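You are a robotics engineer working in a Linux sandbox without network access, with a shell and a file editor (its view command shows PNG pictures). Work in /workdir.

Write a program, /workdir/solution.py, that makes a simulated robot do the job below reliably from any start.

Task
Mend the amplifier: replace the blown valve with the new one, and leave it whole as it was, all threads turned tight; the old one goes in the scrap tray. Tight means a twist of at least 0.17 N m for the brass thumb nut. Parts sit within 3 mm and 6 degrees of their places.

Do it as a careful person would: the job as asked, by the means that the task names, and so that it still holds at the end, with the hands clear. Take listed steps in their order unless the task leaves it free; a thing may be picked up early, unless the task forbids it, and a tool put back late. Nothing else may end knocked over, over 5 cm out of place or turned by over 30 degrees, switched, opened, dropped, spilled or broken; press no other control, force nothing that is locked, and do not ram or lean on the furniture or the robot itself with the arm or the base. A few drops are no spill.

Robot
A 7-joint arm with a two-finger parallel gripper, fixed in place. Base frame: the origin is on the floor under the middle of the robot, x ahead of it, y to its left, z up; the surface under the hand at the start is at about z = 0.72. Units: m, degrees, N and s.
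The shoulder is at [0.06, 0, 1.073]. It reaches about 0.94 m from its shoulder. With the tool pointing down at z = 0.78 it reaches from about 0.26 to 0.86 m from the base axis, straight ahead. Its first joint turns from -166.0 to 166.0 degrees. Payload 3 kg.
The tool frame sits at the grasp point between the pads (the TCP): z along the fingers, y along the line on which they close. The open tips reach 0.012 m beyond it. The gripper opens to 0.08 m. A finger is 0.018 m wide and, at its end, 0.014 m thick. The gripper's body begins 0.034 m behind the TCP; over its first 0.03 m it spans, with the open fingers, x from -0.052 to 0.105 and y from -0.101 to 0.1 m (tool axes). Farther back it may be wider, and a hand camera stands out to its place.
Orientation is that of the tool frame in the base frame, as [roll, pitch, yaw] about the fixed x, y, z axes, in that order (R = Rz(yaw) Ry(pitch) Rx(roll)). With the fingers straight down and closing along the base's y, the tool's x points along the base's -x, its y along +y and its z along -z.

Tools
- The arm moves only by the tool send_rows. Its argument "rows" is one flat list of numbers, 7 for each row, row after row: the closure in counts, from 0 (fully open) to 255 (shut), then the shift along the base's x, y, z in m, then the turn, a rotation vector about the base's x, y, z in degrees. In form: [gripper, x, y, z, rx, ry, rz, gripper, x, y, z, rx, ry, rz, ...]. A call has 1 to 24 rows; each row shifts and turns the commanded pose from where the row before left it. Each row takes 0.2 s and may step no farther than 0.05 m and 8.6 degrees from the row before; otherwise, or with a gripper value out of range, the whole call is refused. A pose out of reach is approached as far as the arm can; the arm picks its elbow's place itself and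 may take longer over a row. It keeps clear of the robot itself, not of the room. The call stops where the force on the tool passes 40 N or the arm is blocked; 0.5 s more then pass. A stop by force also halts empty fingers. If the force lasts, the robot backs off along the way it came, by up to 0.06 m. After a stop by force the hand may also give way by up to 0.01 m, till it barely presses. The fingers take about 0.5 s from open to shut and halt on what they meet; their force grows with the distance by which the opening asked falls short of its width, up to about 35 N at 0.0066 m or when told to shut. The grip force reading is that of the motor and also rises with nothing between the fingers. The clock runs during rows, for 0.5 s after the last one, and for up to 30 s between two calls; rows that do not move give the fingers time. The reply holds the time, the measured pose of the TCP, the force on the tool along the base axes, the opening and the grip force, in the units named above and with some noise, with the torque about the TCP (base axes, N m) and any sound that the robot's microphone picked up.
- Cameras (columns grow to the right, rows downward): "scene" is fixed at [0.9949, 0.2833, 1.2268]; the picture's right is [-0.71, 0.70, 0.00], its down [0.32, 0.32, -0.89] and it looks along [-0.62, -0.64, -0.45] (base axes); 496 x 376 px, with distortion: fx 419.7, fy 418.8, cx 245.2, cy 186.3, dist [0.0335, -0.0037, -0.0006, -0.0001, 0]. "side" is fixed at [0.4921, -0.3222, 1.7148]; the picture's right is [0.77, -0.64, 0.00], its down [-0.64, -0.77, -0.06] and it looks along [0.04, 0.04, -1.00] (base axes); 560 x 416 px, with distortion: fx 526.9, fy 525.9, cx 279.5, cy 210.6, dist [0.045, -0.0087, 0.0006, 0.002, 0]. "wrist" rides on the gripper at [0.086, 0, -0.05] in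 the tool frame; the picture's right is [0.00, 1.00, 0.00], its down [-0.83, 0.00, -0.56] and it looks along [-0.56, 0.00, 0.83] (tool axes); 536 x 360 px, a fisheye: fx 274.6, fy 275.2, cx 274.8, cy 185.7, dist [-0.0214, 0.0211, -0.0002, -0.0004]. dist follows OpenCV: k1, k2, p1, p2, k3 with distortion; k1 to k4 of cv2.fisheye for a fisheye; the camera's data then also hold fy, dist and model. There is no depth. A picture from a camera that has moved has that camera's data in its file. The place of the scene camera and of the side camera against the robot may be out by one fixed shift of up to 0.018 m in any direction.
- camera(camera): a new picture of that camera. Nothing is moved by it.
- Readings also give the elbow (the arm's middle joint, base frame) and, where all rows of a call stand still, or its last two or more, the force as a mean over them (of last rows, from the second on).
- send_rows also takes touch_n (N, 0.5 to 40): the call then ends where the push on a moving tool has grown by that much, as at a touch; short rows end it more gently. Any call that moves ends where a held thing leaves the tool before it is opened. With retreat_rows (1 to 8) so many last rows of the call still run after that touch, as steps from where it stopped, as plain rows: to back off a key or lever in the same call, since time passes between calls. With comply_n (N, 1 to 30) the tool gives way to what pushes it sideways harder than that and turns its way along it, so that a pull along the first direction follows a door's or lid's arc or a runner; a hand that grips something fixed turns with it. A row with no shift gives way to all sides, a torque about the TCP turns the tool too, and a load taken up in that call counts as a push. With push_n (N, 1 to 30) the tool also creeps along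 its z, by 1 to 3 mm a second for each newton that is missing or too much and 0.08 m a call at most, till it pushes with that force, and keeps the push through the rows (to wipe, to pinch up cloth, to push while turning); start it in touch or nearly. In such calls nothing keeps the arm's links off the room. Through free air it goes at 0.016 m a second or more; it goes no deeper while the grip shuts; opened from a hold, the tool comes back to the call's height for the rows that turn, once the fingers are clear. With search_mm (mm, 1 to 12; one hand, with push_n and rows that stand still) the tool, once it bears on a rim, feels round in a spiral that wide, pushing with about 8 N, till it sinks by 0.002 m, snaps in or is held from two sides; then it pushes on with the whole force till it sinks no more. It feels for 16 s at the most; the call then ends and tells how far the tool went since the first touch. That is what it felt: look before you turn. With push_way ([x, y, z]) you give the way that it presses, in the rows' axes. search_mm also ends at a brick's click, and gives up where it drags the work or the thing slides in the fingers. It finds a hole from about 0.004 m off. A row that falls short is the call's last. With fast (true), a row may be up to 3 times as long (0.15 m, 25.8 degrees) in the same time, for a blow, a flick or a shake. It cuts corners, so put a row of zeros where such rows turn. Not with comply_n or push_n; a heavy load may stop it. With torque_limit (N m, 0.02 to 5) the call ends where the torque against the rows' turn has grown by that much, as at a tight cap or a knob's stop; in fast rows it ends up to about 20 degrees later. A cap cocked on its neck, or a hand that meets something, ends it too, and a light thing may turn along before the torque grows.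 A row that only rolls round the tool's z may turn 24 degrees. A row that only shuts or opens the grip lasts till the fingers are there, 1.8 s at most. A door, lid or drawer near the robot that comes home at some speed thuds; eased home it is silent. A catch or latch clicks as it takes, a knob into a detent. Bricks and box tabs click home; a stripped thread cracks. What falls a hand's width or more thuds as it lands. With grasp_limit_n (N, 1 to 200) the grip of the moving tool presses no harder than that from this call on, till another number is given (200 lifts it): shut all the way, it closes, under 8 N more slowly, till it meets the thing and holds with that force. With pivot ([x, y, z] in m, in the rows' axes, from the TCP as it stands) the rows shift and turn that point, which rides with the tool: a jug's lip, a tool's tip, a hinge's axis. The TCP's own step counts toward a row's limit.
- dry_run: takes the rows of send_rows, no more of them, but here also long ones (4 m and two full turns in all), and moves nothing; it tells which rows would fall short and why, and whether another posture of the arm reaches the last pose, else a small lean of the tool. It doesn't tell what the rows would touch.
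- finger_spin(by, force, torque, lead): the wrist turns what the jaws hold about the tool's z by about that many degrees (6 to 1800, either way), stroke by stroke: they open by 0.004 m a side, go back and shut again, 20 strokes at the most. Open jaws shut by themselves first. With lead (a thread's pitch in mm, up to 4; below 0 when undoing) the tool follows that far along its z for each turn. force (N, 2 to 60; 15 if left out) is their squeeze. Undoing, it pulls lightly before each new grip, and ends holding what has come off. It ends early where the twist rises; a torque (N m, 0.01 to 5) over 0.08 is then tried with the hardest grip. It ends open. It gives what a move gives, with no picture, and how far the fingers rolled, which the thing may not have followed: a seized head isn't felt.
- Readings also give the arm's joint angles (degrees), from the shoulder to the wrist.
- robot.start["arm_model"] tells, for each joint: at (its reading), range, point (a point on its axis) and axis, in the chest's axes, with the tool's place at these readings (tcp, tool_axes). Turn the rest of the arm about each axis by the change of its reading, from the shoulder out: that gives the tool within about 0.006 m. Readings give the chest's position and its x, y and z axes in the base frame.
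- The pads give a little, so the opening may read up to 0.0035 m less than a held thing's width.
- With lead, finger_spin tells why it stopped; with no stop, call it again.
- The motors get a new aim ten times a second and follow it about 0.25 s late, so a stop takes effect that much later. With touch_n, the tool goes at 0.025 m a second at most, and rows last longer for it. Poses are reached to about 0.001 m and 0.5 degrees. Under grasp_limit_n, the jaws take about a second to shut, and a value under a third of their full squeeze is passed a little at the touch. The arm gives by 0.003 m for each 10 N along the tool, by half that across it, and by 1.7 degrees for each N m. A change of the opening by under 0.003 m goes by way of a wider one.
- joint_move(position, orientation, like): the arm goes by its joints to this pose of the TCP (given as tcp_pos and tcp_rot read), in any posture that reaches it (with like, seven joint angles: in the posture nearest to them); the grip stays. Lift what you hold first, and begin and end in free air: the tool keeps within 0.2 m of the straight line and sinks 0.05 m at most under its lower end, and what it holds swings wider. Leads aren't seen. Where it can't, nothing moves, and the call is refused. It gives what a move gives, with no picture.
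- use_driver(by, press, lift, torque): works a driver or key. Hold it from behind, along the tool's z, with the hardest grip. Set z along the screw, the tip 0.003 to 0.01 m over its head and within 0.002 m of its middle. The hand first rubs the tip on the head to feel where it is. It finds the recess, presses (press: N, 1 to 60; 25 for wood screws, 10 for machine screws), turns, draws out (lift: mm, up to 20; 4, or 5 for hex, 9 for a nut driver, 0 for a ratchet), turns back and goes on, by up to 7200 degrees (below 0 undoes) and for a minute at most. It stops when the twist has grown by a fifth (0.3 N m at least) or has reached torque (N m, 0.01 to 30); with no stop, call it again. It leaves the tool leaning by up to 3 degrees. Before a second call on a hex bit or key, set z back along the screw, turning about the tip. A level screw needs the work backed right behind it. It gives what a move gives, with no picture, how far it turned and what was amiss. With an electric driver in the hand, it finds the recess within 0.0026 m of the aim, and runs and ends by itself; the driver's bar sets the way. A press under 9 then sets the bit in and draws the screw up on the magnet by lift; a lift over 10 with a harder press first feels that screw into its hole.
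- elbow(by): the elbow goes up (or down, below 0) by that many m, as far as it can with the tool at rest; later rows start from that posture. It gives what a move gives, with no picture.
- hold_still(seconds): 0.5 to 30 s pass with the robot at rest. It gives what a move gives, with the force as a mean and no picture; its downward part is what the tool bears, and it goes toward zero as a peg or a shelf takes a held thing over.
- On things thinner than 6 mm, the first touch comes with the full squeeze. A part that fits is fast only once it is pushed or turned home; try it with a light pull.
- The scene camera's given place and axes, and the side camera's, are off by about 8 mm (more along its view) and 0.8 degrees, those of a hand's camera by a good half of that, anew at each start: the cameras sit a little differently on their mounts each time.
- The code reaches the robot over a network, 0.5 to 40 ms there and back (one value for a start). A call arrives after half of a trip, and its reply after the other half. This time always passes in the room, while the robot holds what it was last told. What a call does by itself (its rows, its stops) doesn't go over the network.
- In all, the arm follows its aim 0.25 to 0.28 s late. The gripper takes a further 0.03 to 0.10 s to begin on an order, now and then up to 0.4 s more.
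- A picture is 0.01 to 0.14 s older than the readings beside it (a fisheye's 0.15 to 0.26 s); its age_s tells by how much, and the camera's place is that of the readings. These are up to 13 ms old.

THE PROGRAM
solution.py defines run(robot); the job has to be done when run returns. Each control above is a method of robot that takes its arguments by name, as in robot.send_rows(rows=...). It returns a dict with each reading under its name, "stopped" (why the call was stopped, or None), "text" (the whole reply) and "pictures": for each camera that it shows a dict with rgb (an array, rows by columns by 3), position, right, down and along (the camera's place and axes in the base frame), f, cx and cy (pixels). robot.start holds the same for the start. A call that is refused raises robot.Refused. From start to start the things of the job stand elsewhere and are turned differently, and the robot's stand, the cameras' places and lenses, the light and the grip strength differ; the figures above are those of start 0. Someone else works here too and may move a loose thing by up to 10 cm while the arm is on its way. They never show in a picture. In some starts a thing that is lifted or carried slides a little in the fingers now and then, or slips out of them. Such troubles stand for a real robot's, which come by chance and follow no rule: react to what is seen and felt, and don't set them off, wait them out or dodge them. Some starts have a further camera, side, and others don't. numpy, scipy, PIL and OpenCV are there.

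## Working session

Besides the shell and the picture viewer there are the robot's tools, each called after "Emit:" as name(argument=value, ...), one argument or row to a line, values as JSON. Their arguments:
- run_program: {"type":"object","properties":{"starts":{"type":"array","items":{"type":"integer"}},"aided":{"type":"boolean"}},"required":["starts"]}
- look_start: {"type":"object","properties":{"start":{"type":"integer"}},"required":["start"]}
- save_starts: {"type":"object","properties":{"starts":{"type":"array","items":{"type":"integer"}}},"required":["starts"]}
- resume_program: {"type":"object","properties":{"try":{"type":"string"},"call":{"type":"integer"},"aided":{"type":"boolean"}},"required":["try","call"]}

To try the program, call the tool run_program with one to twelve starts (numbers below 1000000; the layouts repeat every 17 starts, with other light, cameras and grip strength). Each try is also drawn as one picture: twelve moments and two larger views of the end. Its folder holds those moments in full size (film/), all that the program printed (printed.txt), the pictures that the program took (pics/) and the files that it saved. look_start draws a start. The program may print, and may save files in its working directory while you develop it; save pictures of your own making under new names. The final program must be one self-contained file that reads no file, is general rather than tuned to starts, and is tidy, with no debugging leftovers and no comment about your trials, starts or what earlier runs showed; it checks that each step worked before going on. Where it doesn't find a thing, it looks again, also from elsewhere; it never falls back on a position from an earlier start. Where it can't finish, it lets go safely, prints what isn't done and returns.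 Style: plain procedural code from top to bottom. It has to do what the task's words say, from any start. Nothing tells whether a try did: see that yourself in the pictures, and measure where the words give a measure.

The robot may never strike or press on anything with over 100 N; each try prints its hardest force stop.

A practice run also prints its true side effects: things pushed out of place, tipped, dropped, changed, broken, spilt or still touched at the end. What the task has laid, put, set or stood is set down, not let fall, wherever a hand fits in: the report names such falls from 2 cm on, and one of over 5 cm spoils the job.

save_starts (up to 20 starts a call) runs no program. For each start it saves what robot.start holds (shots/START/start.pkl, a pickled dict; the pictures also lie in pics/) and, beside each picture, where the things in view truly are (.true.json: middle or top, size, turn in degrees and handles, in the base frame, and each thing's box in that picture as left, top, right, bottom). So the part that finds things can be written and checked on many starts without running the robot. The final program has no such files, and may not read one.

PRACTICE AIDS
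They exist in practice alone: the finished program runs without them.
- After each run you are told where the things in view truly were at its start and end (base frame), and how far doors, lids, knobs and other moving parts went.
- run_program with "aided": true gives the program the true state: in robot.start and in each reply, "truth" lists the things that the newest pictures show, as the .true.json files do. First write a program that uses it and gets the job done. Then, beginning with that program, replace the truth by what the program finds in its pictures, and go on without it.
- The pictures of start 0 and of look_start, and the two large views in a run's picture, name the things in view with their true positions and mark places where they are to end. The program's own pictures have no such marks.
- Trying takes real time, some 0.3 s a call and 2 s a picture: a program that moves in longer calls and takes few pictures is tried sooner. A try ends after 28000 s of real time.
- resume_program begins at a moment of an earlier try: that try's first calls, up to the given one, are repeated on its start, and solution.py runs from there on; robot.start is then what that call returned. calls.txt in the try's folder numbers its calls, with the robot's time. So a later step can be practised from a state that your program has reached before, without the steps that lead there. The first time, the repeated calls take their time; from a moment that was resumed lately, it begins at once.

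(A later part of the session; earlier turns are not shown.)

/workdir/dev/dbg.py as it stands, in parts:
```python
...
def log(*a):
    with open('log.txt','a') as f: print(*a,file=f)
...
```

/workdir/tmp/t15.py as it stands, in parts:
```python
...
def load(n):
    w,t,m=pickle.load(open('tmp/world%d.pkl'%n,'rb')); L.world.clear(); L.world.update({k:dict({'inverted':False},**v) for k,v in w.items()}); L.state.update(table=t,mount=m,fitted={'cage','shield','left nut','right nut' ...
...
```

Emit:
run_program(
  starts=[68,69,70,71,72,73,74,75,76,81,89,98],
  aided=true,
)

```text
start 68: the program ran to its end; ended at 799 s after 526 calls; force stops 0; side effects: none; picture: runs/050_start68/film.png
truly, at the start (base frame, m): practice amplifier middle [0.621, -0.231, 0.775], turned -76.0 degrees; valve cage middle [0.592, -0.238, 0.812], turned -76.0 degrees; tall output valve middle [0.593, -0.242, 0.807], turned -76.0 degrees; tall output valve middle [0.602, -0.281, 0.807], turned -76.0 degrees; new valve middle [0.684, -0.026, 0.748], turned -18.0 degrees; valve shield middle [0.581, -0.195, 0.799], turned -76.0 degrees; brass thumb nut middle [0.566, -0.135, 0.777], turned -76.0 degrees; brass thumb nut middle [0.617, -0.341, 0.777], turned -76.0 degrees; scrap tray top [0.587, -0.485, 0.724], turned 3.0 degrees
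truly, at the end (base frame, m): practice amplifier middle [0.62, -0.231, 0.775], turned -76.0 degrees; valve cage middle [0.59, -0.239, 0.812], turned -77.0 degrees; tall output valve middle [0.591, -0.242, 0.807], turned -76.0 degrees; tall output valve middle [0.601, -0.281, 0.807], turned -76.0 degrees; new valve middle [0.58, -0.195, 0.797], turned -145.0 degrees; valve shield middle [0.58, -0.195, 0.799], turned -76.0 degrees; brass thumb nut middle [0.565, -0.135, 0.777], turned -32.0 degrees; brass thumb nut middle [0.615, -0.341, 0.777], turned -55.0 degrees; blown valve middle [0.588, -0.484, 0.752], turned -12.0 degrees; scrap tray top [0.587, -0.485, 0.724], turned 3.0 degrees; scrap tray middle [0.587, -0.485, 0.734], turned 3.0 degrees; boom microphone middle [0.83, -0.47, 1.007], turned 90.0 degrees; pedal leaflet middle [0.954, -0.32, 0.853], turned -90.0 degrees; spare valve holder middle [0.594, -0.017, 0.733], turned -74.0 degrees
The amplifier is mended.

start 69: the program ran to its end; ended at 903 s after 603 calls; force stops 0; side effects: none; picture: runs/050_start69/film.png
truly, at the start (base frame, m): practice amplifier middle [0.491, 0.389, 0.775], turned 2.0 degrees; valve cage middle [0.492, 0.359, 0.812], turned 2.0 degrees; tall output valve middle [0.496, 0.359, 0.807], turned 2.0 degrees; tall output valve middle [0.536, 0.36, 0.807], turned 2.0 degrees; new valve middle [0.721, 0.44, 0.748], turned 66.0 degrees; valve shield middle [0.448, 0.357, 0.799], turned 2.0 degrees; brass thumb nut middle [0.387, 0.355, 0.777], turned 2.0 degrees; brass thumb nut middle [0.598, 0.362, 0.777], turned 2.0 degrees; blown valve middle [0.448, 0.357, 0.797], turned 2.0 degrees; scrap tray top [0.766, 0.297, 0.724], turned -30.0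 degrees
truly, at the end (base frame, m): practice amplifier middle [0.491, 0.387, 0.775], turned 2.0 degrees; valve cage middle [0.493, 0.357, 0.812], turned 1.0 degrees; tall output valve middle [0.496, 0.357, 0.807], turned 2.0 degrees; tall output valve middle [0.536, 0.358, 0.807], turned 2.0 degrees; new valve middle [0.448, 0.356, 0.797], turned 70.0 degrees; valve shield middle [0.448, 0.356, 0.799], turned 1.0 degrees; brass thumb nut middle [0.386, 0.354, 0.777], turned 117.0 degrees; brass thumb nut middle [0.598, 0.36, 0.777], turned -155.0 degrees; blown valve middle [0.767, 0.3, 0.752], turned 53.0 degrees; scrap tray top [0.766, 0.297, 0.724], turned -30.0 degrees; scrap tray middle [0.766, 0.297, 0.734], turned -30.0 degrees; boom microphone middle [0.849, 0.467, 1.007], turned 135.0 degrees; spare valve holder middle [0.369, 0.598, 0.733], turned -42.0 degrees; pedal leaflet middle [0.83, 0.66, 0.853], turned -45.0 degrees
Trouble: the cage is not where it was.
The amplifier is mended.

start 70: the program ran to its end; ended at 1312 s after 848 calls; force stops 0; side effects: none; picture: runs/050_start70/film.png
truly, at the start (base frame, m): practice amplifier middle [0.643, 0.285, 0.775], turned -87.0 degrees; valve cage middle [0.614, 0.284, 0.812], turned -87.0 degrees; tall output valve middle [0.614, 0.28, 0.807], turned -87.0 degrees; tall output valve middle [0.616, 0.24, 0.807], turned -87.0 degrees; new valve middle [0.512, 0.535, 0.748], turned -131.0 degrees; valve shield middle [0.611, 0.328, 0.799], turned -87.0 degrees; brass thumb nut middle [0.607, 0.389, 0.777], turned -87.0 degrees; brass thumb nut middle [0.62, 0.178, 0.777], turned -87.0 degrees; blown valve middle [0.611, 0.328, 0.797], turned -87.0 degrees; scrap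 tray top [0.856, 0.124, 0.724], turned -31.0 degrees; spare valve holder middle [0.426, 0.438, 0.733], turned -16.0 degrees
truly, at the end (base frame, m): practice amplifier middle [0.642, 0.285, 0.775], turned -87.0 degrees; valve cage middle [0.612, 0.285, 0.812], turned -87.0 degrees; tall output valve middle [0.612, 0.28, 0.807], turned -87.0 degrees; tall output valve middle [0.614, 0.24, 0.807], turned -87.0 degrees; new valve middle [0.61, 0.328, 0.797], turned 172.0 degrees; valve shield middle [0.609, 0.328, 0.799], turned -87.0 degrees; brass thumb nut middle [0.606, 0.39, 0.777], turned 105.0 degrees; brass thumb nut middle [0.617, 0.178, 0.777], turned -66.0 degrees; blown valve middle [0.837, 0.12, 0.752], turned 9.0 degrees; scrap tray top [0.856, 0.124, 0.724], turned -31.0 degrees; scrap tray middle [0.856, 0.124, 0.734], turned -31.0 degrees; spare valve holder middle [0.426, 0.438, 0.733], turned -16.0 degrees; boom microphone middle [0.919, 0.325, 1.007], turned 135.0 degrees; pedal leaflet middle [0.901, 0.519, 0.853], turned -45.0 degrees
Trouble: the hand was stopped on its way.
Trouble: the right nut is not where it was.
Trouble: the hand was stopped on its way.
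Trouble: the hand was stopped on its way.
The amplifier is mended.

start 71: the program ran to its end; ended at 822 s after 569 calls; force stops 0; side effects: none; picture: runs/050_start71/film.png
truly, at the start (base frame, m): practice amplifier middle [0.578, 0.512, 0.775], turned -58.0 degrees; valve cage middle [0.552, 0.496, 0.812], turned -58.0 degrees; tall output valve middle [0.554, 0.493, 0.807], turned -58.0 degrees; tall output valve middle [0.575, 0.459, 0.807], turned -58.0 degrees; new valve middle [0.381, 0.616, 0.748], turned 160.0 degrees; valve shield middle [0.529, 0.534, 0.799], turned -58.0 degrees; brass thumb nut middle [0.497, 0.587, 0.777], turned -58.0 degrees; brass thumb nut middle [0.608, 0.406, 0.777], turned -58.0 degrees; blown valve middle [0.529, 0.534, 0.797], turned -58.0 degrees; scrap tray top [0.706, 0.271, 0.724], turned -51.0 degrees
truly, at the end (base frame, m): practice amplifier middle [0.577, 0.511, 0.775], turned -59.0 degrees; valve cage middle [0.551, 0.494, 0.812], turned -59.0 degrees; tall output valve middle [0.553, 0.492, 0.807], turned -59.0 degrees; tall output valve middle [0.574, 0.458, 0.807], turned -59.0 degrees; new valve middle [0.529, 0.533, 0.797], turned 132.0 degrees; valve shield middle [0.528, 0.533, 0.799], turned -59.0 degrees; brass thumb nut middle [0.496, 0.586, 0.777], turned 168.0 degrees; brass thumb nut middle [0.607, 0.405, 0.777], turned 143.0 degrees; blown valve middle [0.707, 0.273, 0.752], turned -7.0 degrees; scrap tray top [0.706, 0.271, 0.724], turned -51.0 degrees; scrap tray middle [0.706, 0.271, 0.734], turned -51.0 degrees; boom microphone middle [0.778, 0.467, 1.007], turned 135.0 degrees; pedal leaflet middle [0.759, 0.66, 0.853], turned -45.0 degrees; spare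 valve holder middle [0.293, 0.645, 0.733], turned -52.0 degrees
The amplifier is mended.

start 72: the program ran to its end; ended at 877 s after 594 calls; force stops 0; side effects: none; picture: runs/050_start72/film.png
truly, at the start (base frame, m): practice amplifier middle [0.684, 0.334, 0.775], turned -86.0 degrees; valve cage middle [0.654, 0.332, 0.812], turned -86.0 degrees; tall output valve middle [0.654, 0.328, 0.807], turned -86.0 degrees; tall output valve middle [0.657, 0.289, 0.807], turned -86.0 degrees; new valve middle [0.486, 0.496, 0.756], turned -24.0 degrees; valve shield middle [0.651, 0.376, 0.799], turned -86.0 degrees; brass thumb nut middle [0.647, 0.438, 0.777], turned -86.0 degrees; brass thumb nut middle [0.661, 0.227, 0.777], turned -86.0 degrees; scrap tray top [0.851, 0.13, 0.724], turned -67.0 degrees
truly, at the end (base frame, m): practice amplifier middle [0.681, 0.334, 0.775], turned -86.0 degrees; valve cage middle [0.651, 0.332, 0.812], turned -86.0 degrees; tall output valve middle [0.652, 0.328, 0.807], turned -86.0 degrees; tall output valve middle [0.655, 0.288, 0.807], turned -86.0 degrees; new valve middle [0.649, 0.376, 0.797], turned -48.0 degrees; valve shield middle [0.648, 0.376, 0.799], turned -87.0 degrees; brass thumb nut middle [0.644, 0.438, 0.777], turned 142.0 degrees; brass thumb nut middle [0.659, 0.226, 0.777], turned 81.0 degrees; scrap tray top [0.851, 0.13, 0.724], turned -67.0 degrees; scrap tray middle [0.851, 0.13, 0.734], turned -67.0 degrees; boom microphone middle [0.955, 0.361, 1.007], turned 135.0 degrees; spare valve holder middle [0.456, 0.524, 0.733], turned -68.0 degrees; pedal leaflet middle [0.936, 0.554, 0.853], turned -45.0 degrees
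Trouble: the fingers did not close on the right nut.
The amplifier is mended.

start 73: the program ran to its end; ended at 1174 s after 808 calls; force stops 0; side effects: none; picture: runs/050_start73/film.png
truly, at the start (base frame, m): practice amplifier middle [0.134, -0.497, 0.775], turned -115.0 degrees; valve cage middle [0.107, -0.484, 0.812], turned -115.0 degrees; tall output valve middle [0.105, -0.488, 0.807], turned -115.0 degrees; tall output valve middle [0.089, -0.524, 0.807], turned -115.0 degrees; new valve middle [0.339, -0.613, 0.748], turned -21.0 degrees; valve shield middle [0.126, -0.444, 0.799], turned -115.0 degrees; brass thumb nut middle [0.152, -0.388, 0.777], turned -115.0 degrees; brass thumb nut middle [0.062, -0.58, 0.777], turned -115.0 degrees; blown valve middle [0.126, -0.444, 0.797], turned -115.0 degrees; scrap tray top [0.293, -0.715, 0.724], turned -59.0 degrees
truly, at the end (base frame, m): practice amplifier middle [0.133, -0.496, 0.775], turned -115.0 degrees; valve cage middle [0.107, -0.484, 0.812], turned -115.0 degrees; tall output valve middle [0.105, -0.487, 0.807], turned -115.0 degrees; tall output valve middle [0.088, -0.523, 0.807], turned -115.0 degrees; new valve middle [0.124, -0.443, 0.797], turned -166.0 degrees; valve shield middle [0.125, -0.443, 0.799], turned -111.0 degrees; brass thumb nut middle [0.151, -0.387, 0.777], turned -17.0 degrees; brass thumb nut middle [0.061, -0.579, 0.777], turned -20.0 degrees; blown valve middle [0.293, -0.715, 0.752], turned -72.0 degrees; scrap tray top [0.293, -0.715, 0.724], turned -59.0 degrees; scrap tray middle [0.293, -0.715, 0.734], turned -59.0 degrees; boom microphone middle [0.255, -0.849, 1.007], turned 45.0 degrees; spare valve holder middle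 [0.424, -0.342, 0.733], turned -128.0 degrees
Trouble: the shield caught on its way down.
Trouble: the shield did not come to rest.
Trouble: the shield did not come to rest.
Trouble: the shield did not come to rest.
The amplifier is mended.

start 74: the program ran to its end; ended at 866 s after 586 calls; force stops 0; side effects: none; picture: runs/050_start74/film.png
truly, at the start (base frame, m): practice amplifier middle [0.667, 0.267, 0.775], turned -46.0 degrees; valve cage middle [0.646, 0.246, 0.812], turned -46.0 degrees; tall output valve middle [0.649, 0.243, 0.807], turned -46.0 degrees; tall output valve middle [0.677, 0.215, 0.807], turned -46.0 degrees; new valve middle [0.535, 0.415, 0.748], turned 79.0 degrees; valve shield middle [0.615, 0.278, 0.799], turned -46.0 degrees; brass thumb nut middle [0.572, 0.322, 0.777], turned -46.0 degrees; brass thumb nut middle [0.72, 0.17, 0.777], turned -46.0 degrees; blown valve middle [0.615, 0.278, 0.797], turned -46.0 degrees; scrap tray top [0.871, 0.094, 0.724], turned -43.0 degrees
truly, at the end (base frame, m): practice amplifier middle [0.666, 0.265, 0.775], turned -45.0 degrees; valve cage middle [0.644, 0.244, 0.812], turned -45.0 degrees; tall output valve middle [0.647, 0.241, 0.807], turned -45.0 degrees; tall output valve middle [0.675, 0.213, 0.807], turned -45.0 degrees; new valve middle [0.614, 0.275, 0.797], turned 33.0 degrees; valve shield middle [0.614, 0.275, 0.799], turned -46.0 degrees; brass thumb nut middle [0.57, 0.319, 0.777], turned 69.0 degrees; brass thumb nut middle [0.719, 0.168, 0.777], turned -24.0 degrees; blown valve middle [0.841, 0.103, 0.752], turned 8.0 degrees; scrap tray top [0.871, 0.094, 0.724], turned -43.0 degrees; scrap tray middle [0.871, 0.094,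 0.734], turned -43.0 degrees; boom microphone middle [0.955, 0.29, 1.007], turned 135.0 degrees; pedal leaflet middle [0.936, 0.483, 0.853], turned -45.0 degrees; spare valve holder middle [0.468, 0.468, 0.733], turned -35.0 degrees
The amplifier is mended.

start 75: the program ran to its end; ended at 894 s after 603 calls; force stops 0; side effects: none; picture: runs/050_start75/film.png
truly, at the start (base frame, m): practice amplifier middle [0.719, -0.107, 0.775], turned -106.0 degrees; valve cage middle [0.69, -0.099, 0.812], turned -106.0 degrees; tall output valve middle [0.689, -0.103, 0.807], turned -106.0 degrees; tall output valve middle [0.678, -0.142, 0.807], turned -106.0 degrees; new valve middle [0.581, 0.189, 0.731], turned -176.0 degrees; valve shield middle [0.702, -0.057, 0.799], turned -106.0 degrees; brass thumb nut middle [0.718, 0.003, 0.777], turned -106.0 degrees; brass thumb nut middle [0.661, -0.201, 0.777], turned -106.0 degrees; blown valve middle [0.702, -0.057, 0.797], turned -106.0 degrees; scrap tray top [0.663, -0.347, 0.724], turned -84.0 degrees; spare valve holder middle [0.61, 0.107, 0.733], turned -87.0 degrees
truly, at the end (base frame, m): practice amplifier middle [0.718, -0.108, 0.775], turned -105.0 degrees; valve cage middle [0.688, -0.1, 0.812], turned -105.0 degrees; tall output valve middle [0.688, -0.104, 0.807], turned -105.0 degrees; tall output valve middle [0.677, -0.142, 0.807], turned -105.0 degrees; new valve middle [0.701, -0.058, 0.797], turned -27.0 degrees; valve shield middle [0.7, -0.057, 0.799], turned -105.0 degrees; brass thumb nut middle [0.717, 0.002, 0.777], turned -134.0 degrees; brass thumb nut middle [0.661, -0.202, 0.777], turned -154.0 degrees; blown valve middle [0.664, -0.348, 0.752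], turned -57.0 degrees; scrap tray top [0.663, -0.347, 0.724], turned -84.0 degrees; scrap tray middle [0.663, -0.347, 0.734], turned -84.0 degrees; boom microphone middle [0.83, -0.32, 1.007], turned 90.0 degrees; pedal leaflet middle [0.954, -0.17, 0.853], turned -90.0 degrees; spare valve holder middle [0.61, 0.107, 0.733], turned -87.0 degrees
The amplifier is mended.

start 76: the program ran to its end; ended at 878 s after 609 calls; force stops 0; side effects: none; picture: runs/050_start76/film.png
truly, at the start (base frame, m): practice amplifier middle [0.663, -0.173, 0.775], turned -134.0 degrees; valve cage middle [0.641, -0.152, 0.812], turned -134.0 degrees; tall output valve middle [0.639, -0.155, 0.807], turned -134.0 degrees; tall output valve middle [0.611, -0.184, 0.807], turned -134.0 degrees; new valve middle [0.677, 0.071, 0.748], turned -116.0 degrees; valve shield middle [0.672, -0.121, 0.799], turned -134.0 degrees; brass thumb nut middle [0.715, -0.076, 0.777], turned -134.0 degrees; brass thumb nut middle [0.568, -0.228, 0.777], turned -134.0 degrees; blown valve middle [0.672, -0.121, 0.797], turned -134.0 degrees; scrap tray top [0.672, -0.457, 0.724], turned 57.0 degrees
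truly, at the end (base frame, m): practice amplifier middle [0.661, -0.172, 0.775], turned -134.0 degrees; valve cage middle [0.64, -0.15, 0.812], turned -134.0 degrees; tall output valve middle [0.637, -0.153, 0.807], turned -134.0 degrees; tall output valve middle [0.609, -0.182, 0.807], turned -134.0 degrees; new valve middle [0.67, -0.119, 0.797], turned 139.0 degrees; valve shield middle [0.67, -0.119, 0.799], turned 15.0 degrees; brass thumb nut middle [0.714, -0.075, 0.777], turned -119.0 degrees; brass thumb nut middle [0.565, -0.226, 0.777], turned 31.0 degrees; blown valve middle [0.672, -0.457, 0.752], turned -64.0 degrees; scrap tray top [0.672, -0.457, 0.724], turned 57.0 degrees; scrap tray middle [0.672, -0.457, 0.734], turned 57.0 degrees; spare valve holder middle [0.6, 0.053, 0.733], turned -95.0 degrees; boom microphone middle [0.83, -0.42, 1.007], turned 90.0 degrees; pedal leaflet middle [0.954, -0.27, 0.853], turned -90.0 degrees
The amplifier is mended.

start 81: the program ran to its end; ended at 1005 s after 705 calls; force stops 0; side effects: none; picture: runs/050_start81/film.png
truly, at the start (base frame, m): practice amplifier middle [0.689, 0.447, 0.775], turned -59.0 degrees; valve cage middle [0.663, 0.432, 0.812], turned -59.0 degrees; tall output valve middle [0.666, 0.429, 0.807], turned -59.0 degrees; tall output valve middle [0.686, 0.394, 0.807], turned -59.0 degrees; new valve middle [0.509, 0.607, 0.756], turned -16.0 degrees; valve shield middle [0.641, 0.47, 0.799], turned -59.0 degrees; brass thumb nut middle [0.61, 0.523, 0.777], turned -59.0 degrees; brass thumb nut middle [0.717, 0.341, 0.777], turned -59.0 degrees; blown valve middle [0.641, 0.47, 0.797], turned -59.0 degrees; scrap tray top [0.812, 0.237, 0.724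], turned -40.0 degrees
truly, at the end (base frame, m): practice amplifier middle [0.687, 0.445, 0.775], turned -58.0 degrees; valve cage middle [0.662, 0.429, 0.812], turned -58.0 degrees; tall output valve middle [0.663, 0.426, 0.807], turned -58.0 degrees; tall output valve middle [0.684, 0.392, 0.807], turned -58.0 degrees; new valve middle [0.637, 0.466, 0.797], turned -74.0 degrees; valve shield middle [0.638, 0.466, 0.799], turned -58.0 degrees; brass thumb nut middle [0.605, 0.519, 0.777], turned 89.0 degrees; brass thumb nut middle [0.717, 0.339, 0.777], turned 143.0 degrees; blown valve middle [0.812, 0.237, 0.752], turned 12.0 degrees; scrap tray top [0.812, 0.237, 0.724], turned -40.0 degrees; scrap tray middle [0.812, 0.237, 0.734], turned -40.0 degrees; boom microphone middle [0.99, 0.396, 1.007], turned 135.0 degrees; spare valve holder middle [0.503, 0.568, 0.733], turned -30.0 degrees; pedal leaflet middle [0.971, 0.59, 0.853], turned -45.0 degrees
Trouble: the left nut is not where it was.
The amplifier is mended.

start 89: the program ran to its end; ended at 844 s after 566 calls; force stops 0; side effects: none; picture: runs/050_start89/film.png
truly, at the start (base frame, m): practice amplifier middle [0.684, 0.334, 0.775], turned -86.0 degrees; valve cage middle [0.654, 0.332, 0.812], turned -86.0 degrees; tall output valve middle [0.654, 0.328, 0.807], turned -86.0 degrees; tall output valve middle [0.657, 0.289, 0.807], turned -86.0 degrees; new valve middle [0.486, 0.496, 0.756], turned -24.0 degrees; valve shield middle [0.651, 0.376, 0.799], turned -86.0 degrees; brass thumb nut middle [0.647, 0.438, 0.777], turned -86.0 degrees; brass thumb nut middle [0.661, 0.227, 0.777], turned -86.0 degrees; blown valve middle [0.651, 0.376, 0.797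], turned -86.0 degrees; scrap tray top [0.851, 0.13, 0.724], turned -67.0 degrees
truly, at the end (base frame, m): practice amplifier middle [0.682, 0.334, 0.775], turned -86.0 degrees; valve cage middle [0.652, 0.332, 0.812], turned -86.0 degrees; tall output valve middle [0.652, 0.328, 0.807], turned -86.0 degrees; tall output valve middle [0.655, 0.288, 0.807], turned -86.0 degrees; new valve middle [0.649, 0.375, 0.797], turned -50.0 degrees; valve shield middle [0.649, 0.376, 0.799], turned -86.0 degrees; brass thumb nut middle [0.645, 0.437, 0.777], turned -38.0 degrees; brass thumb nut middle [0.659, 0.226, 0.777], turned -170.0 degrees; blown valve middle [0.838, 0.126, 0.752], turned -21.0 degrees; scrap tray top [0.851, 0.13, 0.724], turned -67.0 degrees; scrap tray middle [0.851, 0.13, 0.734], turned -67.0 degrees; boom microphone middle [0.955, 0.361, 1.007], turned 135.0 degrees; spare valve holder middle [0.456, 0.524, 0.733], turned -68.0 degrees; pedal leaflet middle [0.936, 0.554, 0.853], turned -45.0 degrees
The amplifier is mended.

start 98: the program ran to its end; ended at 895 s after 589 calls; force stops 0; side effects: none; picture: runs/050_start98/film.png
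truly, at the start (base frame, m): practice amplifier middle [0.689, 0.447, 0.775], turned -59.0 degrees; valve cage middle [0.663, 0.432, 0.812], turned -59.0 degrees; tall output valve middle [0.666, 0.429, 0.807], turned -59.0 degrees; tall output valve middle [0.686, 0.394, 0.807], turned -59.0 degrees; new valve middle [0.509, 0.607, 0.756], turned -16.0 degrees; valve shield middle [0.641, 0.47, 0.799], turned -59.0 degrees; brass thumb nut middle [0.61, 0.523, 0.777], turned -59.0 degrees; brass thumb nut middle [0.717, 0.341, 0.777], turned -59.0 degrees; scrap tray top [0.812, 0.237, 0.724], turned -40.0 degrees
truly, at the end (base frame, m): practice amplifier middle [0.687, 0.446, 0.775], turned -59.0 degrees; valve cage middle [0.663, 0.431, 0.812], turned -59.0 degrees; tall output valve middle [0.664, 0.427, 0.807], turned -59.0 degrees; tall output valve middle [0.684, 0.393, 0.807], turned -59.0 degrees; new valve middle [0.64, 0.468, 0.797], turned -76.0 degrees; valve shield middle [0.639, 0.469, 0.799], turned -59.0 degrees; brass thumb nut middle [0.607, 0.522, 0.777], turned 92.0 degrees; brass thumb nut middle [0.716, 0.34, 0.777], turned -36.0 degrees; scrap tray top [0.812, 0.237, 0.724], turned -40.0 degrees; scrap tray middle [0.812, 0.237, 0.734], turned -40.0 degrees; boom microphone middle [0.99, 0.396, 1.007], turned 135.0 degrees; spare valve holder middle [0.503, 0.568, 0.733], turned -30.0 degrees; pedal leaflet middle [0.971, 0.59, 0.853], turned -45.0 degrees
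The amplifier is mended.
```

```bash
cd /workdir; python3 - <<'E'
import re,glob,numpy as np,pickle
for d in sorted(glob.glob('runs/050_*')):
    out=[]
    for l in open(d+'/log.txt'):
        if l.startswith('BREAK'):
            T=eval(l[l.index('['):]); m=re.search(r'turned (\S+) of (\d+)',l)
            out.append('turned %s/%s peak %.2f top3 %.2f'%(m[1],m[2],-min(T),-np.mean(sorted(T)[:3])))
    last=None
    for f in sorted(glob.glob(d+'/w*.pkl')):
        for t in pickle.load(open(f,'rb'))['truth'] or []:
            if t['name']=='blown valve': last=(f[-8:-4],t['centre'],t.get('tilt',0))
    print(d[14:],' | '.join(out),last)
E
```

```text
68 turned 33.0/36 peak 0.39 top3 0.33 | turned 33.0/36 peak 0.43 top3 0.40 ('w041', [0.588, -0.484, 0.752], 0)
69 turned 4.0/36 peak 0.33 top3 0.31 | turned 19.0/36 peak 0.35 top3 0.34 ('w048', [0.767, 0.3, 0.752], 0)
70 turned 27.0/36 peak 0.41 top3 0.39 | turned 4.0/36 peak 0.35 top3 0.32 ('w094', [0.837, 0.12, 0.752], 0)
71 turned 21.0/36 peak 0.39 top3 0.36 | turned 16.0/36 peak 0.39 top3 0.37 ('w044', [0.707, 0.273, 0.752], 0)
72 turned 18.0/36 peak 0.40 top3 0.38 | turned 23.0/36 peak 0.43 top3 0.39 ('w053', [0.839, 0.125, 0.752], 0)
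73 turned 26.0/30 peak 0.28 top3 0.27 | turned 21.0/36 peak 0.43 top3 0.40 ('w053', [0.293, -0.715, 0.752], 0)
74 turned 35.0/36 peak 0.43 top3 0.40 | turned 4.0/36 peak 0.42 top3 0.38 ('w044', [0.841, 0.103, 0.752], 0)
75 turned 23.0/36 peak 0.37 top3 0.35 | turned 4.0/36 peak 0.43 top3 0.36 ('w049', [0.664, -0.348, 0.752], 0)
76 turned 20.0/36 peak 0.37 top3 0.36 | turned 23.0/36 peak 0.45 top3 0.40 ('w044', [0.672, -0.457, 0.752], 0)
81 turned 36.0/36 peak 0.40 top3 0.32 | turned 24.0/36 peak 0.46 top3 0.42 ('w052', [0.812, 0.237, 0.752], 0)
89 turned 21.0/36 peak 0.39 top3 0.36 | turned 5.0/36 peak 0.39 top3 0.33 ('w046', [0.838, 0.126, 0.752], 0)
98 turned 22.0/36 peak 0.38 top3 0.30 | turned 30.0/36 peak 0.36 top3 0.34 ('w043', [0.812, 0.238, 0.752], 0)
```

```bash
cd /workdir && for s in 69 72 81; do echo "--- $s"; grep -B4 -A7 '!!' runs/050_start$s/log.txt | cut -c1-190; done; echo "--- 73"; sed -n '/== put_on shield/,/== put_on cage/p' runs/050_start73/log.txt | cut -c1-200
```

```text
--- 69
  top -0.3
== put_on cage t489 c283 real 632
  amp w029 (0.4935 0.3577 0.720 y1.6) 0.79 e 1.6 -30.3 y-0.4
  confirm cage w030 0.10 near 0.51 at 4.7 e -5.1 0.7 tz 0.764 tilt 0 ty 90.0 
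!! put_on:cage/grasp:cage/confirm:cage: the cage is not where it was t503 c288 [0.2432 0.4882 0.836 ] y92 l-0 F [-0.25, 0.06, 0.2] Tz -0.03 w 0.0797 q3 33 q6 30 
let_go t503 c288 [0.2432 0.4882 0.836 ] y92 l-0 F [-0.25, 0.06, 0.2] Tz -0.03 w 0.0797 q3 33 q6 30 
== put_on cage t504 c289 real 644
  amp w031 (0.4933 0.3577 0.720 y1.6) 0.80 e 1.4 -30.4 y-0.4
== find cage t506 c291 real 648
  cand cage w033 0.88(0.2489 0.4887 0.720 y90.0) 0.30(0.2504 0.5277 0.720 y84.0) 0.26(0.2489 0.5442 0.720 y60.0)
  inspect cage True (0.2488 0.4875 0.720 y90.5) e 0.8 -0.5 tz 0.764 tilt 0 ty 90.0
  confirm cage w034 0.50 near 0.50 at 0.0 e 0.8 -0.5 tz 0.764 tilt 0 ty 90.0 
--- 72
== put_on_nut right nut t635 c375 real 841
  amp w037 (0.6510 0.3322 0.720 y274.0) 0.69 e -0.3 -31.1 y0.0
  nut_room [-30.  66.  48.  84.]
  confirm right nut w038 0.62 near 0.62 at 0.0 e 0.7 -0.1 tz 0.727 tilt 0 ty 36.0 
!! put_on_nut:right nut/grasp:right nut: the fingers did not close on the right nut t655 c387 [0.5439 0.1828 0.7373] y101 l-30 F [0.0, 0.17, 0.07] Tz -0.02 w 0.0 q3 10 q6 30 
let_go t655 c387 [0.5439 0.1828 0.7373] y101 l-30 F [0.0, 0.17, 0.07] Tz -0.02 w 0.0 q3 10 q6 30 
== put_on_nut right nut t657 c389 real 861
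  amp w039 (0.6512 0.3320 0.720 y274.1) 0.68 e -0.3 -30.9 y0.1
  nut_room [-30.  66.  48.  84.]
== find right nut t662 c391 real 868
  cand right nut w041 0.92(0.5827 0.2489 0.720 y0.0) 0.53(0.5827 0.2384 0.720 y105.0 L)
  cand right nut w043 1.16(0.5842 0.2489 0.720 y0.0) 0.78(0.5812 0.2489 0.720 y12.0 L)
--- 81
== put_on_nut left nut t639 c420 real 854
  amp w031 (0.6624 0.4293 0.720 y301.3) 0.76 e 0.9 -30.5 y0.3
  nut_room [-30. -31. -47. -11.]
  confirm left nut w032 -0.05 near 0.15 at 6.4 e -38.7 77.8 tz 0.727 tilt 0 ty 158.0 
!! put_on_nut:left nut/grasp:left nut/confirm:left nut: the left nut is not where it was t648 c424 [0.515  0.36   0.7827] y-31 l-30 F [0.06, 0.15, -0.25] Tz 0.01 w 0.0402 q3 -30 q6 22 
let_go t648 c424 [0.515  0.36   0.7827] y-31 l-30 F [0.06, 0.15, -0.25] Tz 0.01 w 0.0402 q3 -30 q6 22 
== put_on_nut left nut t649 c425 real 867
  amp w033 (0.6628 0.4289 0.720 y301.4) 0.77 e 1.5 -30.4 y0.4
  nut_room [-30. -32. -47. -11.]
== find left nut t653 c427 real 871
  cand left nut w035 1.12(0.6028 0.3418 0.720 y0.0) 0.65(0.5998 0.3373 0.720 y102.0 L)
  cand left nut w037 1.11(0.6043 0.3418 0.720 y0.0) 0.75(0.6058 0.3388 0.720 y141.0 L)
--- 73
== put_on shield t436 c256 real 531
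  amp w026 (0.1069 -0.4834 0.720 y244.8) 0.77 e -0.8 -30.4 y-0.2
  confirm shield w027 0.57 near 0.57 at 0.0 e -0.2 0.9 tz 0.751 tilt 0 ty -70.0 
  grasped t457 c270 [ 0.5  0.3 -0.9] y-110 l-0 F [-0.08, -0.01, 0.18] Tz -0.03 w 0.0302 q3 16 q6 11 
  lifted t461 c272 [ 0.2949 -0.336   0.8374] y-110 l-0 F [0.2, -0.8, -0.2] Tz -0.04 w 0.0294 q3 33 q6 20 
  confirm amplifier w028 0.67 near 0.70 at 1.5 e -0.8 -30.4 y-0.2 held e 1.1 0.0 tz 0.847 tilt 0 ty -111.0 foot z 0.836
!! put_on:shield/seat:shield: the shield caught on its way down t473 c280 [ 0.1243 -0.4426  0.8523] y-155 l-0 F [1.6, 1.2, 1.1] Tz 0.05 w 0.0294 q3 24 q6 24 ['row 19: touch']
let_go t473 c280 [ 0.1243 -0.4426  0.8523] y-155 l-0 F [1.6, 1.2, 1.1] Tz 0.05 w 0.0294 q3 24 q6 24 ['row 19: touch']
!! let_go/park:shield/park:shield/set_down:shield: the shield did not come to rest t486 c288 [ 0.3577 -0.4752  0.7884] y-155 l-0 F [-0.5, 0.8, 0.3] Tz 0.01 w 0.0294 q3 12 q6 27 ['row 11: touch']
!! let_go/park:shield/park:shield/set_down:shield: the shield did not come to rest t497 c295 [ 0.4372 -0.4744  0.7885] y-110 l0 F [0.5, -0.2, 2.9] Tz 0.01 w 0.0294 q3 20 q6 33 ['row 10: touch']
!! let_go/park:shield/park:shield/set_down:shield: the shield did not come to rest t508 c302 [ 0.4786 -0.2151  0.7883] y-110 l0 F [-0.4, -0.1, -0.2] Tz 0.0 w 0.0294 q3 23 q6 20 ['row 11: touch']
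== find shield t510 c314 real 623
  cand shield w032 1.00(0.4778 -0.2155 0.720 y0.0) 0.40(0.4073 -0.3145 0.728 y42.0 L) 0.32(0.4883 -0.2095 0.720 y12.0 L)
  inspect shield True (0.4774 -0.2162 0.720 y-110.5) e 0.4 -0.2 tz 0.751 tilt 0 ty -66.0
== put_on shield t552 c330 real 663
  amp w035 (0.1072 -0.4836 0.720 y244.8) 0.76 e -0.7 -29.9 y-0.2
  confirm shield w036 0.59 near 0.61 at 2.1 e 0.4 -0.2 tz 0.751 tilt 0 ty -66.0 
  grasped t572 c342 [-0.4  0.3  0.1] y-110 l-0 F [0.23, 0.07, -0.11] Tz -0.02 w 0.0298 q3 -7 q6 15 
  lifted t575 c344 [ 0.4763 -0.2168  0.84  ] y-110 l-0 F [0.1, 1.3, -0.9] Tz 0.0 w 0.0298 q3 -11 q6 24 
  confirm amplifier w037 0.69 near 0.70 at 1.5 e -0.7 -29.9 y-0.2 held e 0.2 0.4 tz 0.868 tilt 0 ty -111.0 foot z 0.837
   hop True x 0.3 y 0.6 z 12.0 [-0.7, 1.4, -0.4] [0.03, -0.02, -0.01]
   hop True x -0.2 y -0.2 z 15.5 [-0.7, -0.6, -0.5] [-0.02, -0.01, 0.03]
   hop True x 0.7 y -0.6 z 10.1 [0.2, -0.2, -0.6] [-0.01, -0.02, 0.01]
   hop True x -1.1 y 0.5 z 15.7 [-0.5, -0.9, 0.2] [0.0, 0.01, -0.04]
   hop True x 1.6 y -0.5 z 15.8 [0.3, -0.2, 1.0] [0.02, -0.03, 0.0]
   hop True x 0.4 y 0.7 z 15.9 [-0.2, 0.1, -0.7] [0.02, 0.0, 0.0]
   hop True x -0.7 y -1.0 z 15.9 [-0.6, 0.7, 0.9] [0.02, -0.02, -0.01]
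   hop True x 0.5 y 1.4 z 15.7 [-0.1, -0.5, 1.1] [0.02, 0.02, 0.0]
   hop True x 2.1 y 0.8 z 15.6 [-0.3, -0.6, 0.0] [-0.03, 0.0, 0.05]
   hop True x -2.4 y -0.2 z 15.8 [1.5, 0.8, 0.9] [0.0, 0.01, 0.03]
   hop True x 1.0 y -2.0 z 15.7 [0.0, 0.4, 1.8] [0.02, -0.01, 0.02]
   hop True x 0.2 y 1.8 z 15.7 [-0.3, 1.3, 1.2] [-0.03, 0.05, 0.01]
   hop True x -0.2 y -2.0 z 15.9 [0.4, -0.3, 0.9] [0.01, -0.04, 0.02]
   hop True x -0.1 y 1.1 z 15.7 [-0.2, 0.6, 1.6] [0.02, 0.04, -0.03]
   hop True x -1.9 y -0.7 z 15.8 [-0.3, -0.5, -0.3] [0.0, -0.02, 0.0]
   hop True x -0.4 y 1.8 z 15.8 [-0.2, 0.2, -0.3] [-0.01, 0.02, 0.03]
   hop True x 1.7 y -1.0 z 15.6 [0.5, -0.4, -0.2] [0.04, -0.05, -0.01]
   hop True x -2.6 y 1.2 z 15.8 [-1.3, 0.4, 1.2] [0.0, 0.02, -0.02]
   hop True x -0.2 y -1.0 z 16.0 [-1.5, 0.3, 1.0] [0.02, -0.01, 0.01]
   hop True x 3.3 y -0.6 z 19.2 [0.5, -0.6, -0.7] [0.0, -0.06, 0.0]
   hop True x -0.1 y 0.1 z 0.5 [-0.2, -0.1, 2.8] [0.01, 0.03, 0.0]
   send t729 c497 [ 0.1258 -0.4438  0.8169] y-155 l-0 F [-2.88, 0.99, 6.73] Tz 0.01 w 0.0298 q3 -32 q6 21 ['heard: snap']
  release (0.1259 -0.4438 0.768 y244.8) t729 c498 [-0.3 -0.1 -0.2] y-155 l-0 F [-2.88, 0.99, 6.73] Tz 0.01 w 0.0298 q3 -32 q6 21 ['heard: snap']
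  top -0.3
== put_on cage t741 c505 real 909
```

```bash
cd /workdir && grep -E '^(==|!!)|inspect' runs/050_start70/log.txt | cut -c1-210 | sed -n '5,60p'; grep -h BREAK runs/050_start{73,98,81,68}/log.txt | cut -c1-160
```

```text
  inspect tray True (0.8569 0.1248 0.720 y149.0) e 0.9 0.8 tz 0.724 tilt 0 ty -31.0
== take_off_nut left nut t36 c21 real 60
== take_off_nut right nut t126 c69 real 173
== take_off cage t244 c140 real 317
== take_off shield t290 c162 real 374
== scrap blown valve t328 c182 real 418
== put_on new valve t368 c207 real 474
== put_on shield t421 c243 real 541
== put_on cage t480 c284 real 615
== put_on_nut left nut t548 c322 real 696
== put_on_nut right nut t678 c408 real 858
!! put_on_nut:right nut/seat:right nut/travel: the hand was stopped on its way t706 c425 [0.5018 0.1344 0.8864] y97 l-28 F [-1.5, 1.0, 1.5] Tz -0.02 w 0.0003 q3 -6 q6 40 ['row 8: the held thing left the tool']
== find right nut t707 c426 real 888
  inspect right nut True (0.5440 0.1355 0.720 y97.5) e 61.0 29.5 tz 0.727 tilt 180 ty -39.0
== put_on_nut right nut t764 c449 real 947
!! put_on_nut:right nut/grasp:right nut/confirm:right nut: the right nut is not where it was t776 c453 [0.5434 0.1352 0.7828] y97 l-30 F [-0.21, -0.21, -0.29] Tz 0.02 w 0.0402 q3 -2 q6 37 
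== put_on_nut right nut t778 c455 real 962
== find right nut t783 c457 real 971
  inspect right nut True (0.4831 0.1061 0.720 y97.5 INV) e 0.1 0.1 tz 0.727 tilt 180 ty -39.0
== tip_up right nut t809 c470 real 1002
!! put_on_nut:right nut/tip_up:right nut/park:right nut/park:right nut/set_down:right nut/travel: the hand was stopped on its way t836 c488 [0.4821 0.1068 0.812 ] y107 l35 F [0.6, -2.7, 0.9] Tz -0.05 w 0.0 q3 -
== find right nut t837 c489 real 1026
  inspect right nut True (0.4866 0.1341 0.720 y107.2 INV) e -0.4 0.1 tz 0.727 tilt 180 ty -64.0
== put_on_nut right nut t872 c503 real 1064
== tip_up right nut t877 c505 real 1070
== find right nut t917 c523 real 1109
  inspect right nut True (0.5020 0.1142 0.720 y309.8 L) e -0.0 0.2 tz 0.732 tilt 90 ty 39.0
== tip_up right nut t938 c532 real 1132
== bring_over right nut t938 c532 real 1132
== find right nut t979 c556 real 1175
  inspect right nut True (0.5036 0.1145 0.720 y130.9 L) e 0.6 0.5 tz 0.732 tilt 90 ty -140.0
== tip_up right nut t1002 c566 real 1198
!! put_on_nut:right nut/tip_up:right nut/park:right nut/park:right nut/set_down:right nut/travel: the hand was stopped on its way t1030 c583 [0.4981 0.12   0.8133] y131 l38 F [-0.9, -0.8, 0.2] Tz 0.03 w 0.0002 
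== find right nut t1031 c584 real 1223
  inspect right nut True (0.4430 0.1240 0.720 y130.6) e 0.0 -0.0 tz 0.727 tilt 0 ty 38.0
== put_on_nut right nut t1116 c613 real 1292
BREAK left nut turned 26.0 of 30 [-0.25, -0.28, -0.23, -0.28, -0.2, -0.25, -0.09, -0.19, -0.07, -0.05]
BREAK right nut turned 21.0 of 36 [-0.15, -0.09, 0.0, -0.31, -0.43, -0.41, -0.36, -0.23, -0.29, -0.16, -0.2, -0.09]
BREAK left nut turned 22.0 of 36 [-0.05, 0.0, -0.18, -0.23, -0.38, -0.24, -0.23, -0.27, -0.26, -0.16, -0.22, -0.16]
BREAK right nut turned 30.0 of 36 [-0.15, -0.36, -0.34, -0.33, -0.33, -0.11, -0.25, -0.07, -0.17, -0.05, -0.03, 0.0]
BREAK left nut turned 36.0 of 36 [-0.4, -0.3, -0.27, -0.17, -0.09, -0.2, -0.14, -0.09, -0.07, -0.07, -0.05, -0.01]
BREAK right nut turned 24.0 of 36 [0.11, -0.07, -0.29, -0.37, -0.46, -0.42, -0.23, -0.27, -0.24, -0.2, -0.12, -0.11]
BREAK left nut turned 33.0 of 36 [-0.2, -0.34, -0.39, -0.26, -0.13, -0.12, -0.2, -0.12, -0.01, -0.11, -0.05, -0.03]
BREAK right nut turned 33.0 of 36 [-0.43, -0.4, -0.38, -0.24, -0.29, -0.27, -0.19, -0.02, -0.03, -0.1, -0.07, -0.07]
```

```bash
cd /workdir && grep -H -E '^!!.*(left the tool|did not come up|has left the fingers)' runs/03[4-9]*/log.txt runs/04[0-6]*/log.txt runs/049*/log.txt runs/050*/log.txt | sed 's/runs.//; s/.log.txt:!!//; s/ F \[.* w / w /; s/ q3.*//' | cut -c1-190; ls -d runs/03[4-9]* runs/04[0-6]* runs/049* runs/050* | wc -l; sed -n '/== put_on_nut right nut t678/,/confirm right nut w0[56]/p' runs/050_start70/log.txt | grep -E 'cand|inspect' | cut -c1-160
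```

```text
034_start28 take_off_nut:left nut/park:left nut/park:left nut/set_down:left nut/travel: the hand was stopped on its way t127 c82 [0.5428 0.4785 0.904 ] y112 l38 w 0.0001 q6 86 ['row 7: the h
037_start28 put_on:new valve/seat:new valve/travel: the hand was stopped on its way t481 c300 [0.4125 0.4526 0.8841] y52 l1 w 0.0075 q6 48 ['heard: thud', 'row 13: the held thing left the to
039_start43 put_on:cage/lift:cage: the cage did not come up with the hand t507 c314 [ 0.3584 -0.4704  0.88  ] y-55 l-0 w 0.0004
039_start43 put_on_nut:left nut/seat:left nut/travel: the hand was stopped on its way t597 c373 [ 0.4387 -0.2688  0.9034] y18 l-30 w 0.0001
043_start28 take_off_nut:left nut/park:left nut/park:left nut/set_down:left nut/travel: the hand was stopped on its way t144 c95 [0.5407 0.4581 0.9027] y101 l38 w 0.0
045_start48 put_on_nut:right nut/lift:right nut: the right nut did not come up with the hand t669 c400 [0.2111 0.4642 0.7564] y150 l-30 w 0.0001
045_start58 take_off_nut:right nut/park:right nut/park:right nut/set_down:right nut/travel: the hand was stopped on its way t228 c124 [ 0.5002 -0.1496  0.7681] y46 l-30 w 0.0
049_start60 put_on:shield/lift:shield: the shield did not come up with the hand t452 c277 [ 0.6581 -0.0106  0.8392] y-60 l0 w 0.0001
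049_start60 put_on_nut:left nut/seat:left nut/travel: the hand was stopped on its way t728 c509 [ 0.4377 -0.2683  0.902 ] y73 l-30 w 0.0
049_start60 put_on_nut:left nut/seat:left nut/travel: the hand was stopped on its way t848 c569 [ 0.3383 -0.4084  0.9007] y3 l-11 w 0.0
049_start65 put_on:cage/lift:cage: the cage did not come up with the hand t472 c276 [0.3505 0.3681 0.7922] y2 l-0 w 0.0515
050_start70 put_on_nut:right nut/seat:right nut/travel: the hand was stopped on its way t706 c425 [0.5018 0.1344 0.8864] y97 l-28 w 0.0003
050_start70 put_on_nut:right nut/tip_up:right nut/park:right nut/park:right nut/set_down:right nut/travel: the hand was stopped on its way t836 c488 [0.4821 0.1068 0.812 ] y107 l35 w 0.0
050_start70 put_on_nut:right nut/tip_up:right nut/park:right nut/park:right nut/set_down:right nut/travel: the hand was stopped on its way t1030 c583 [0.4981 0.12   0.8133] y131 l38 w 0.0002
78
  cand right nut w040 0.94(0.5438 0.1359 0.720 y0.0) 0.45(0.5438 0.1314 0.720 y87.0 L)
  cand right nut w044 0.99(0.5438 0.1359 0.720 y0.0) 0.51(0.5453 0.1314 0.720 y102.0 L)
  inspect right nut True (0.5440 0.1355 0.720 y97.5) e 61.0 29.5 tz 0.727 tilt 180 ty -39.0
  cand right nut w051 1.11(0.4825 0.1070 0.720 y0.0) 0.75(0.4825 0.1025 0.720 y84.0 L)
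  cand right nut w053 1.09(0.4810 0.1055 0.720 y0.0) 0.73(0.4810 0.0995 0.720 y102.0 L)
  inspect right nut True (0.4831 0.1061 0.720 y97.5 INV) e 0.1 0.1 tz 0.727 tilt 180 ty -39.0
```

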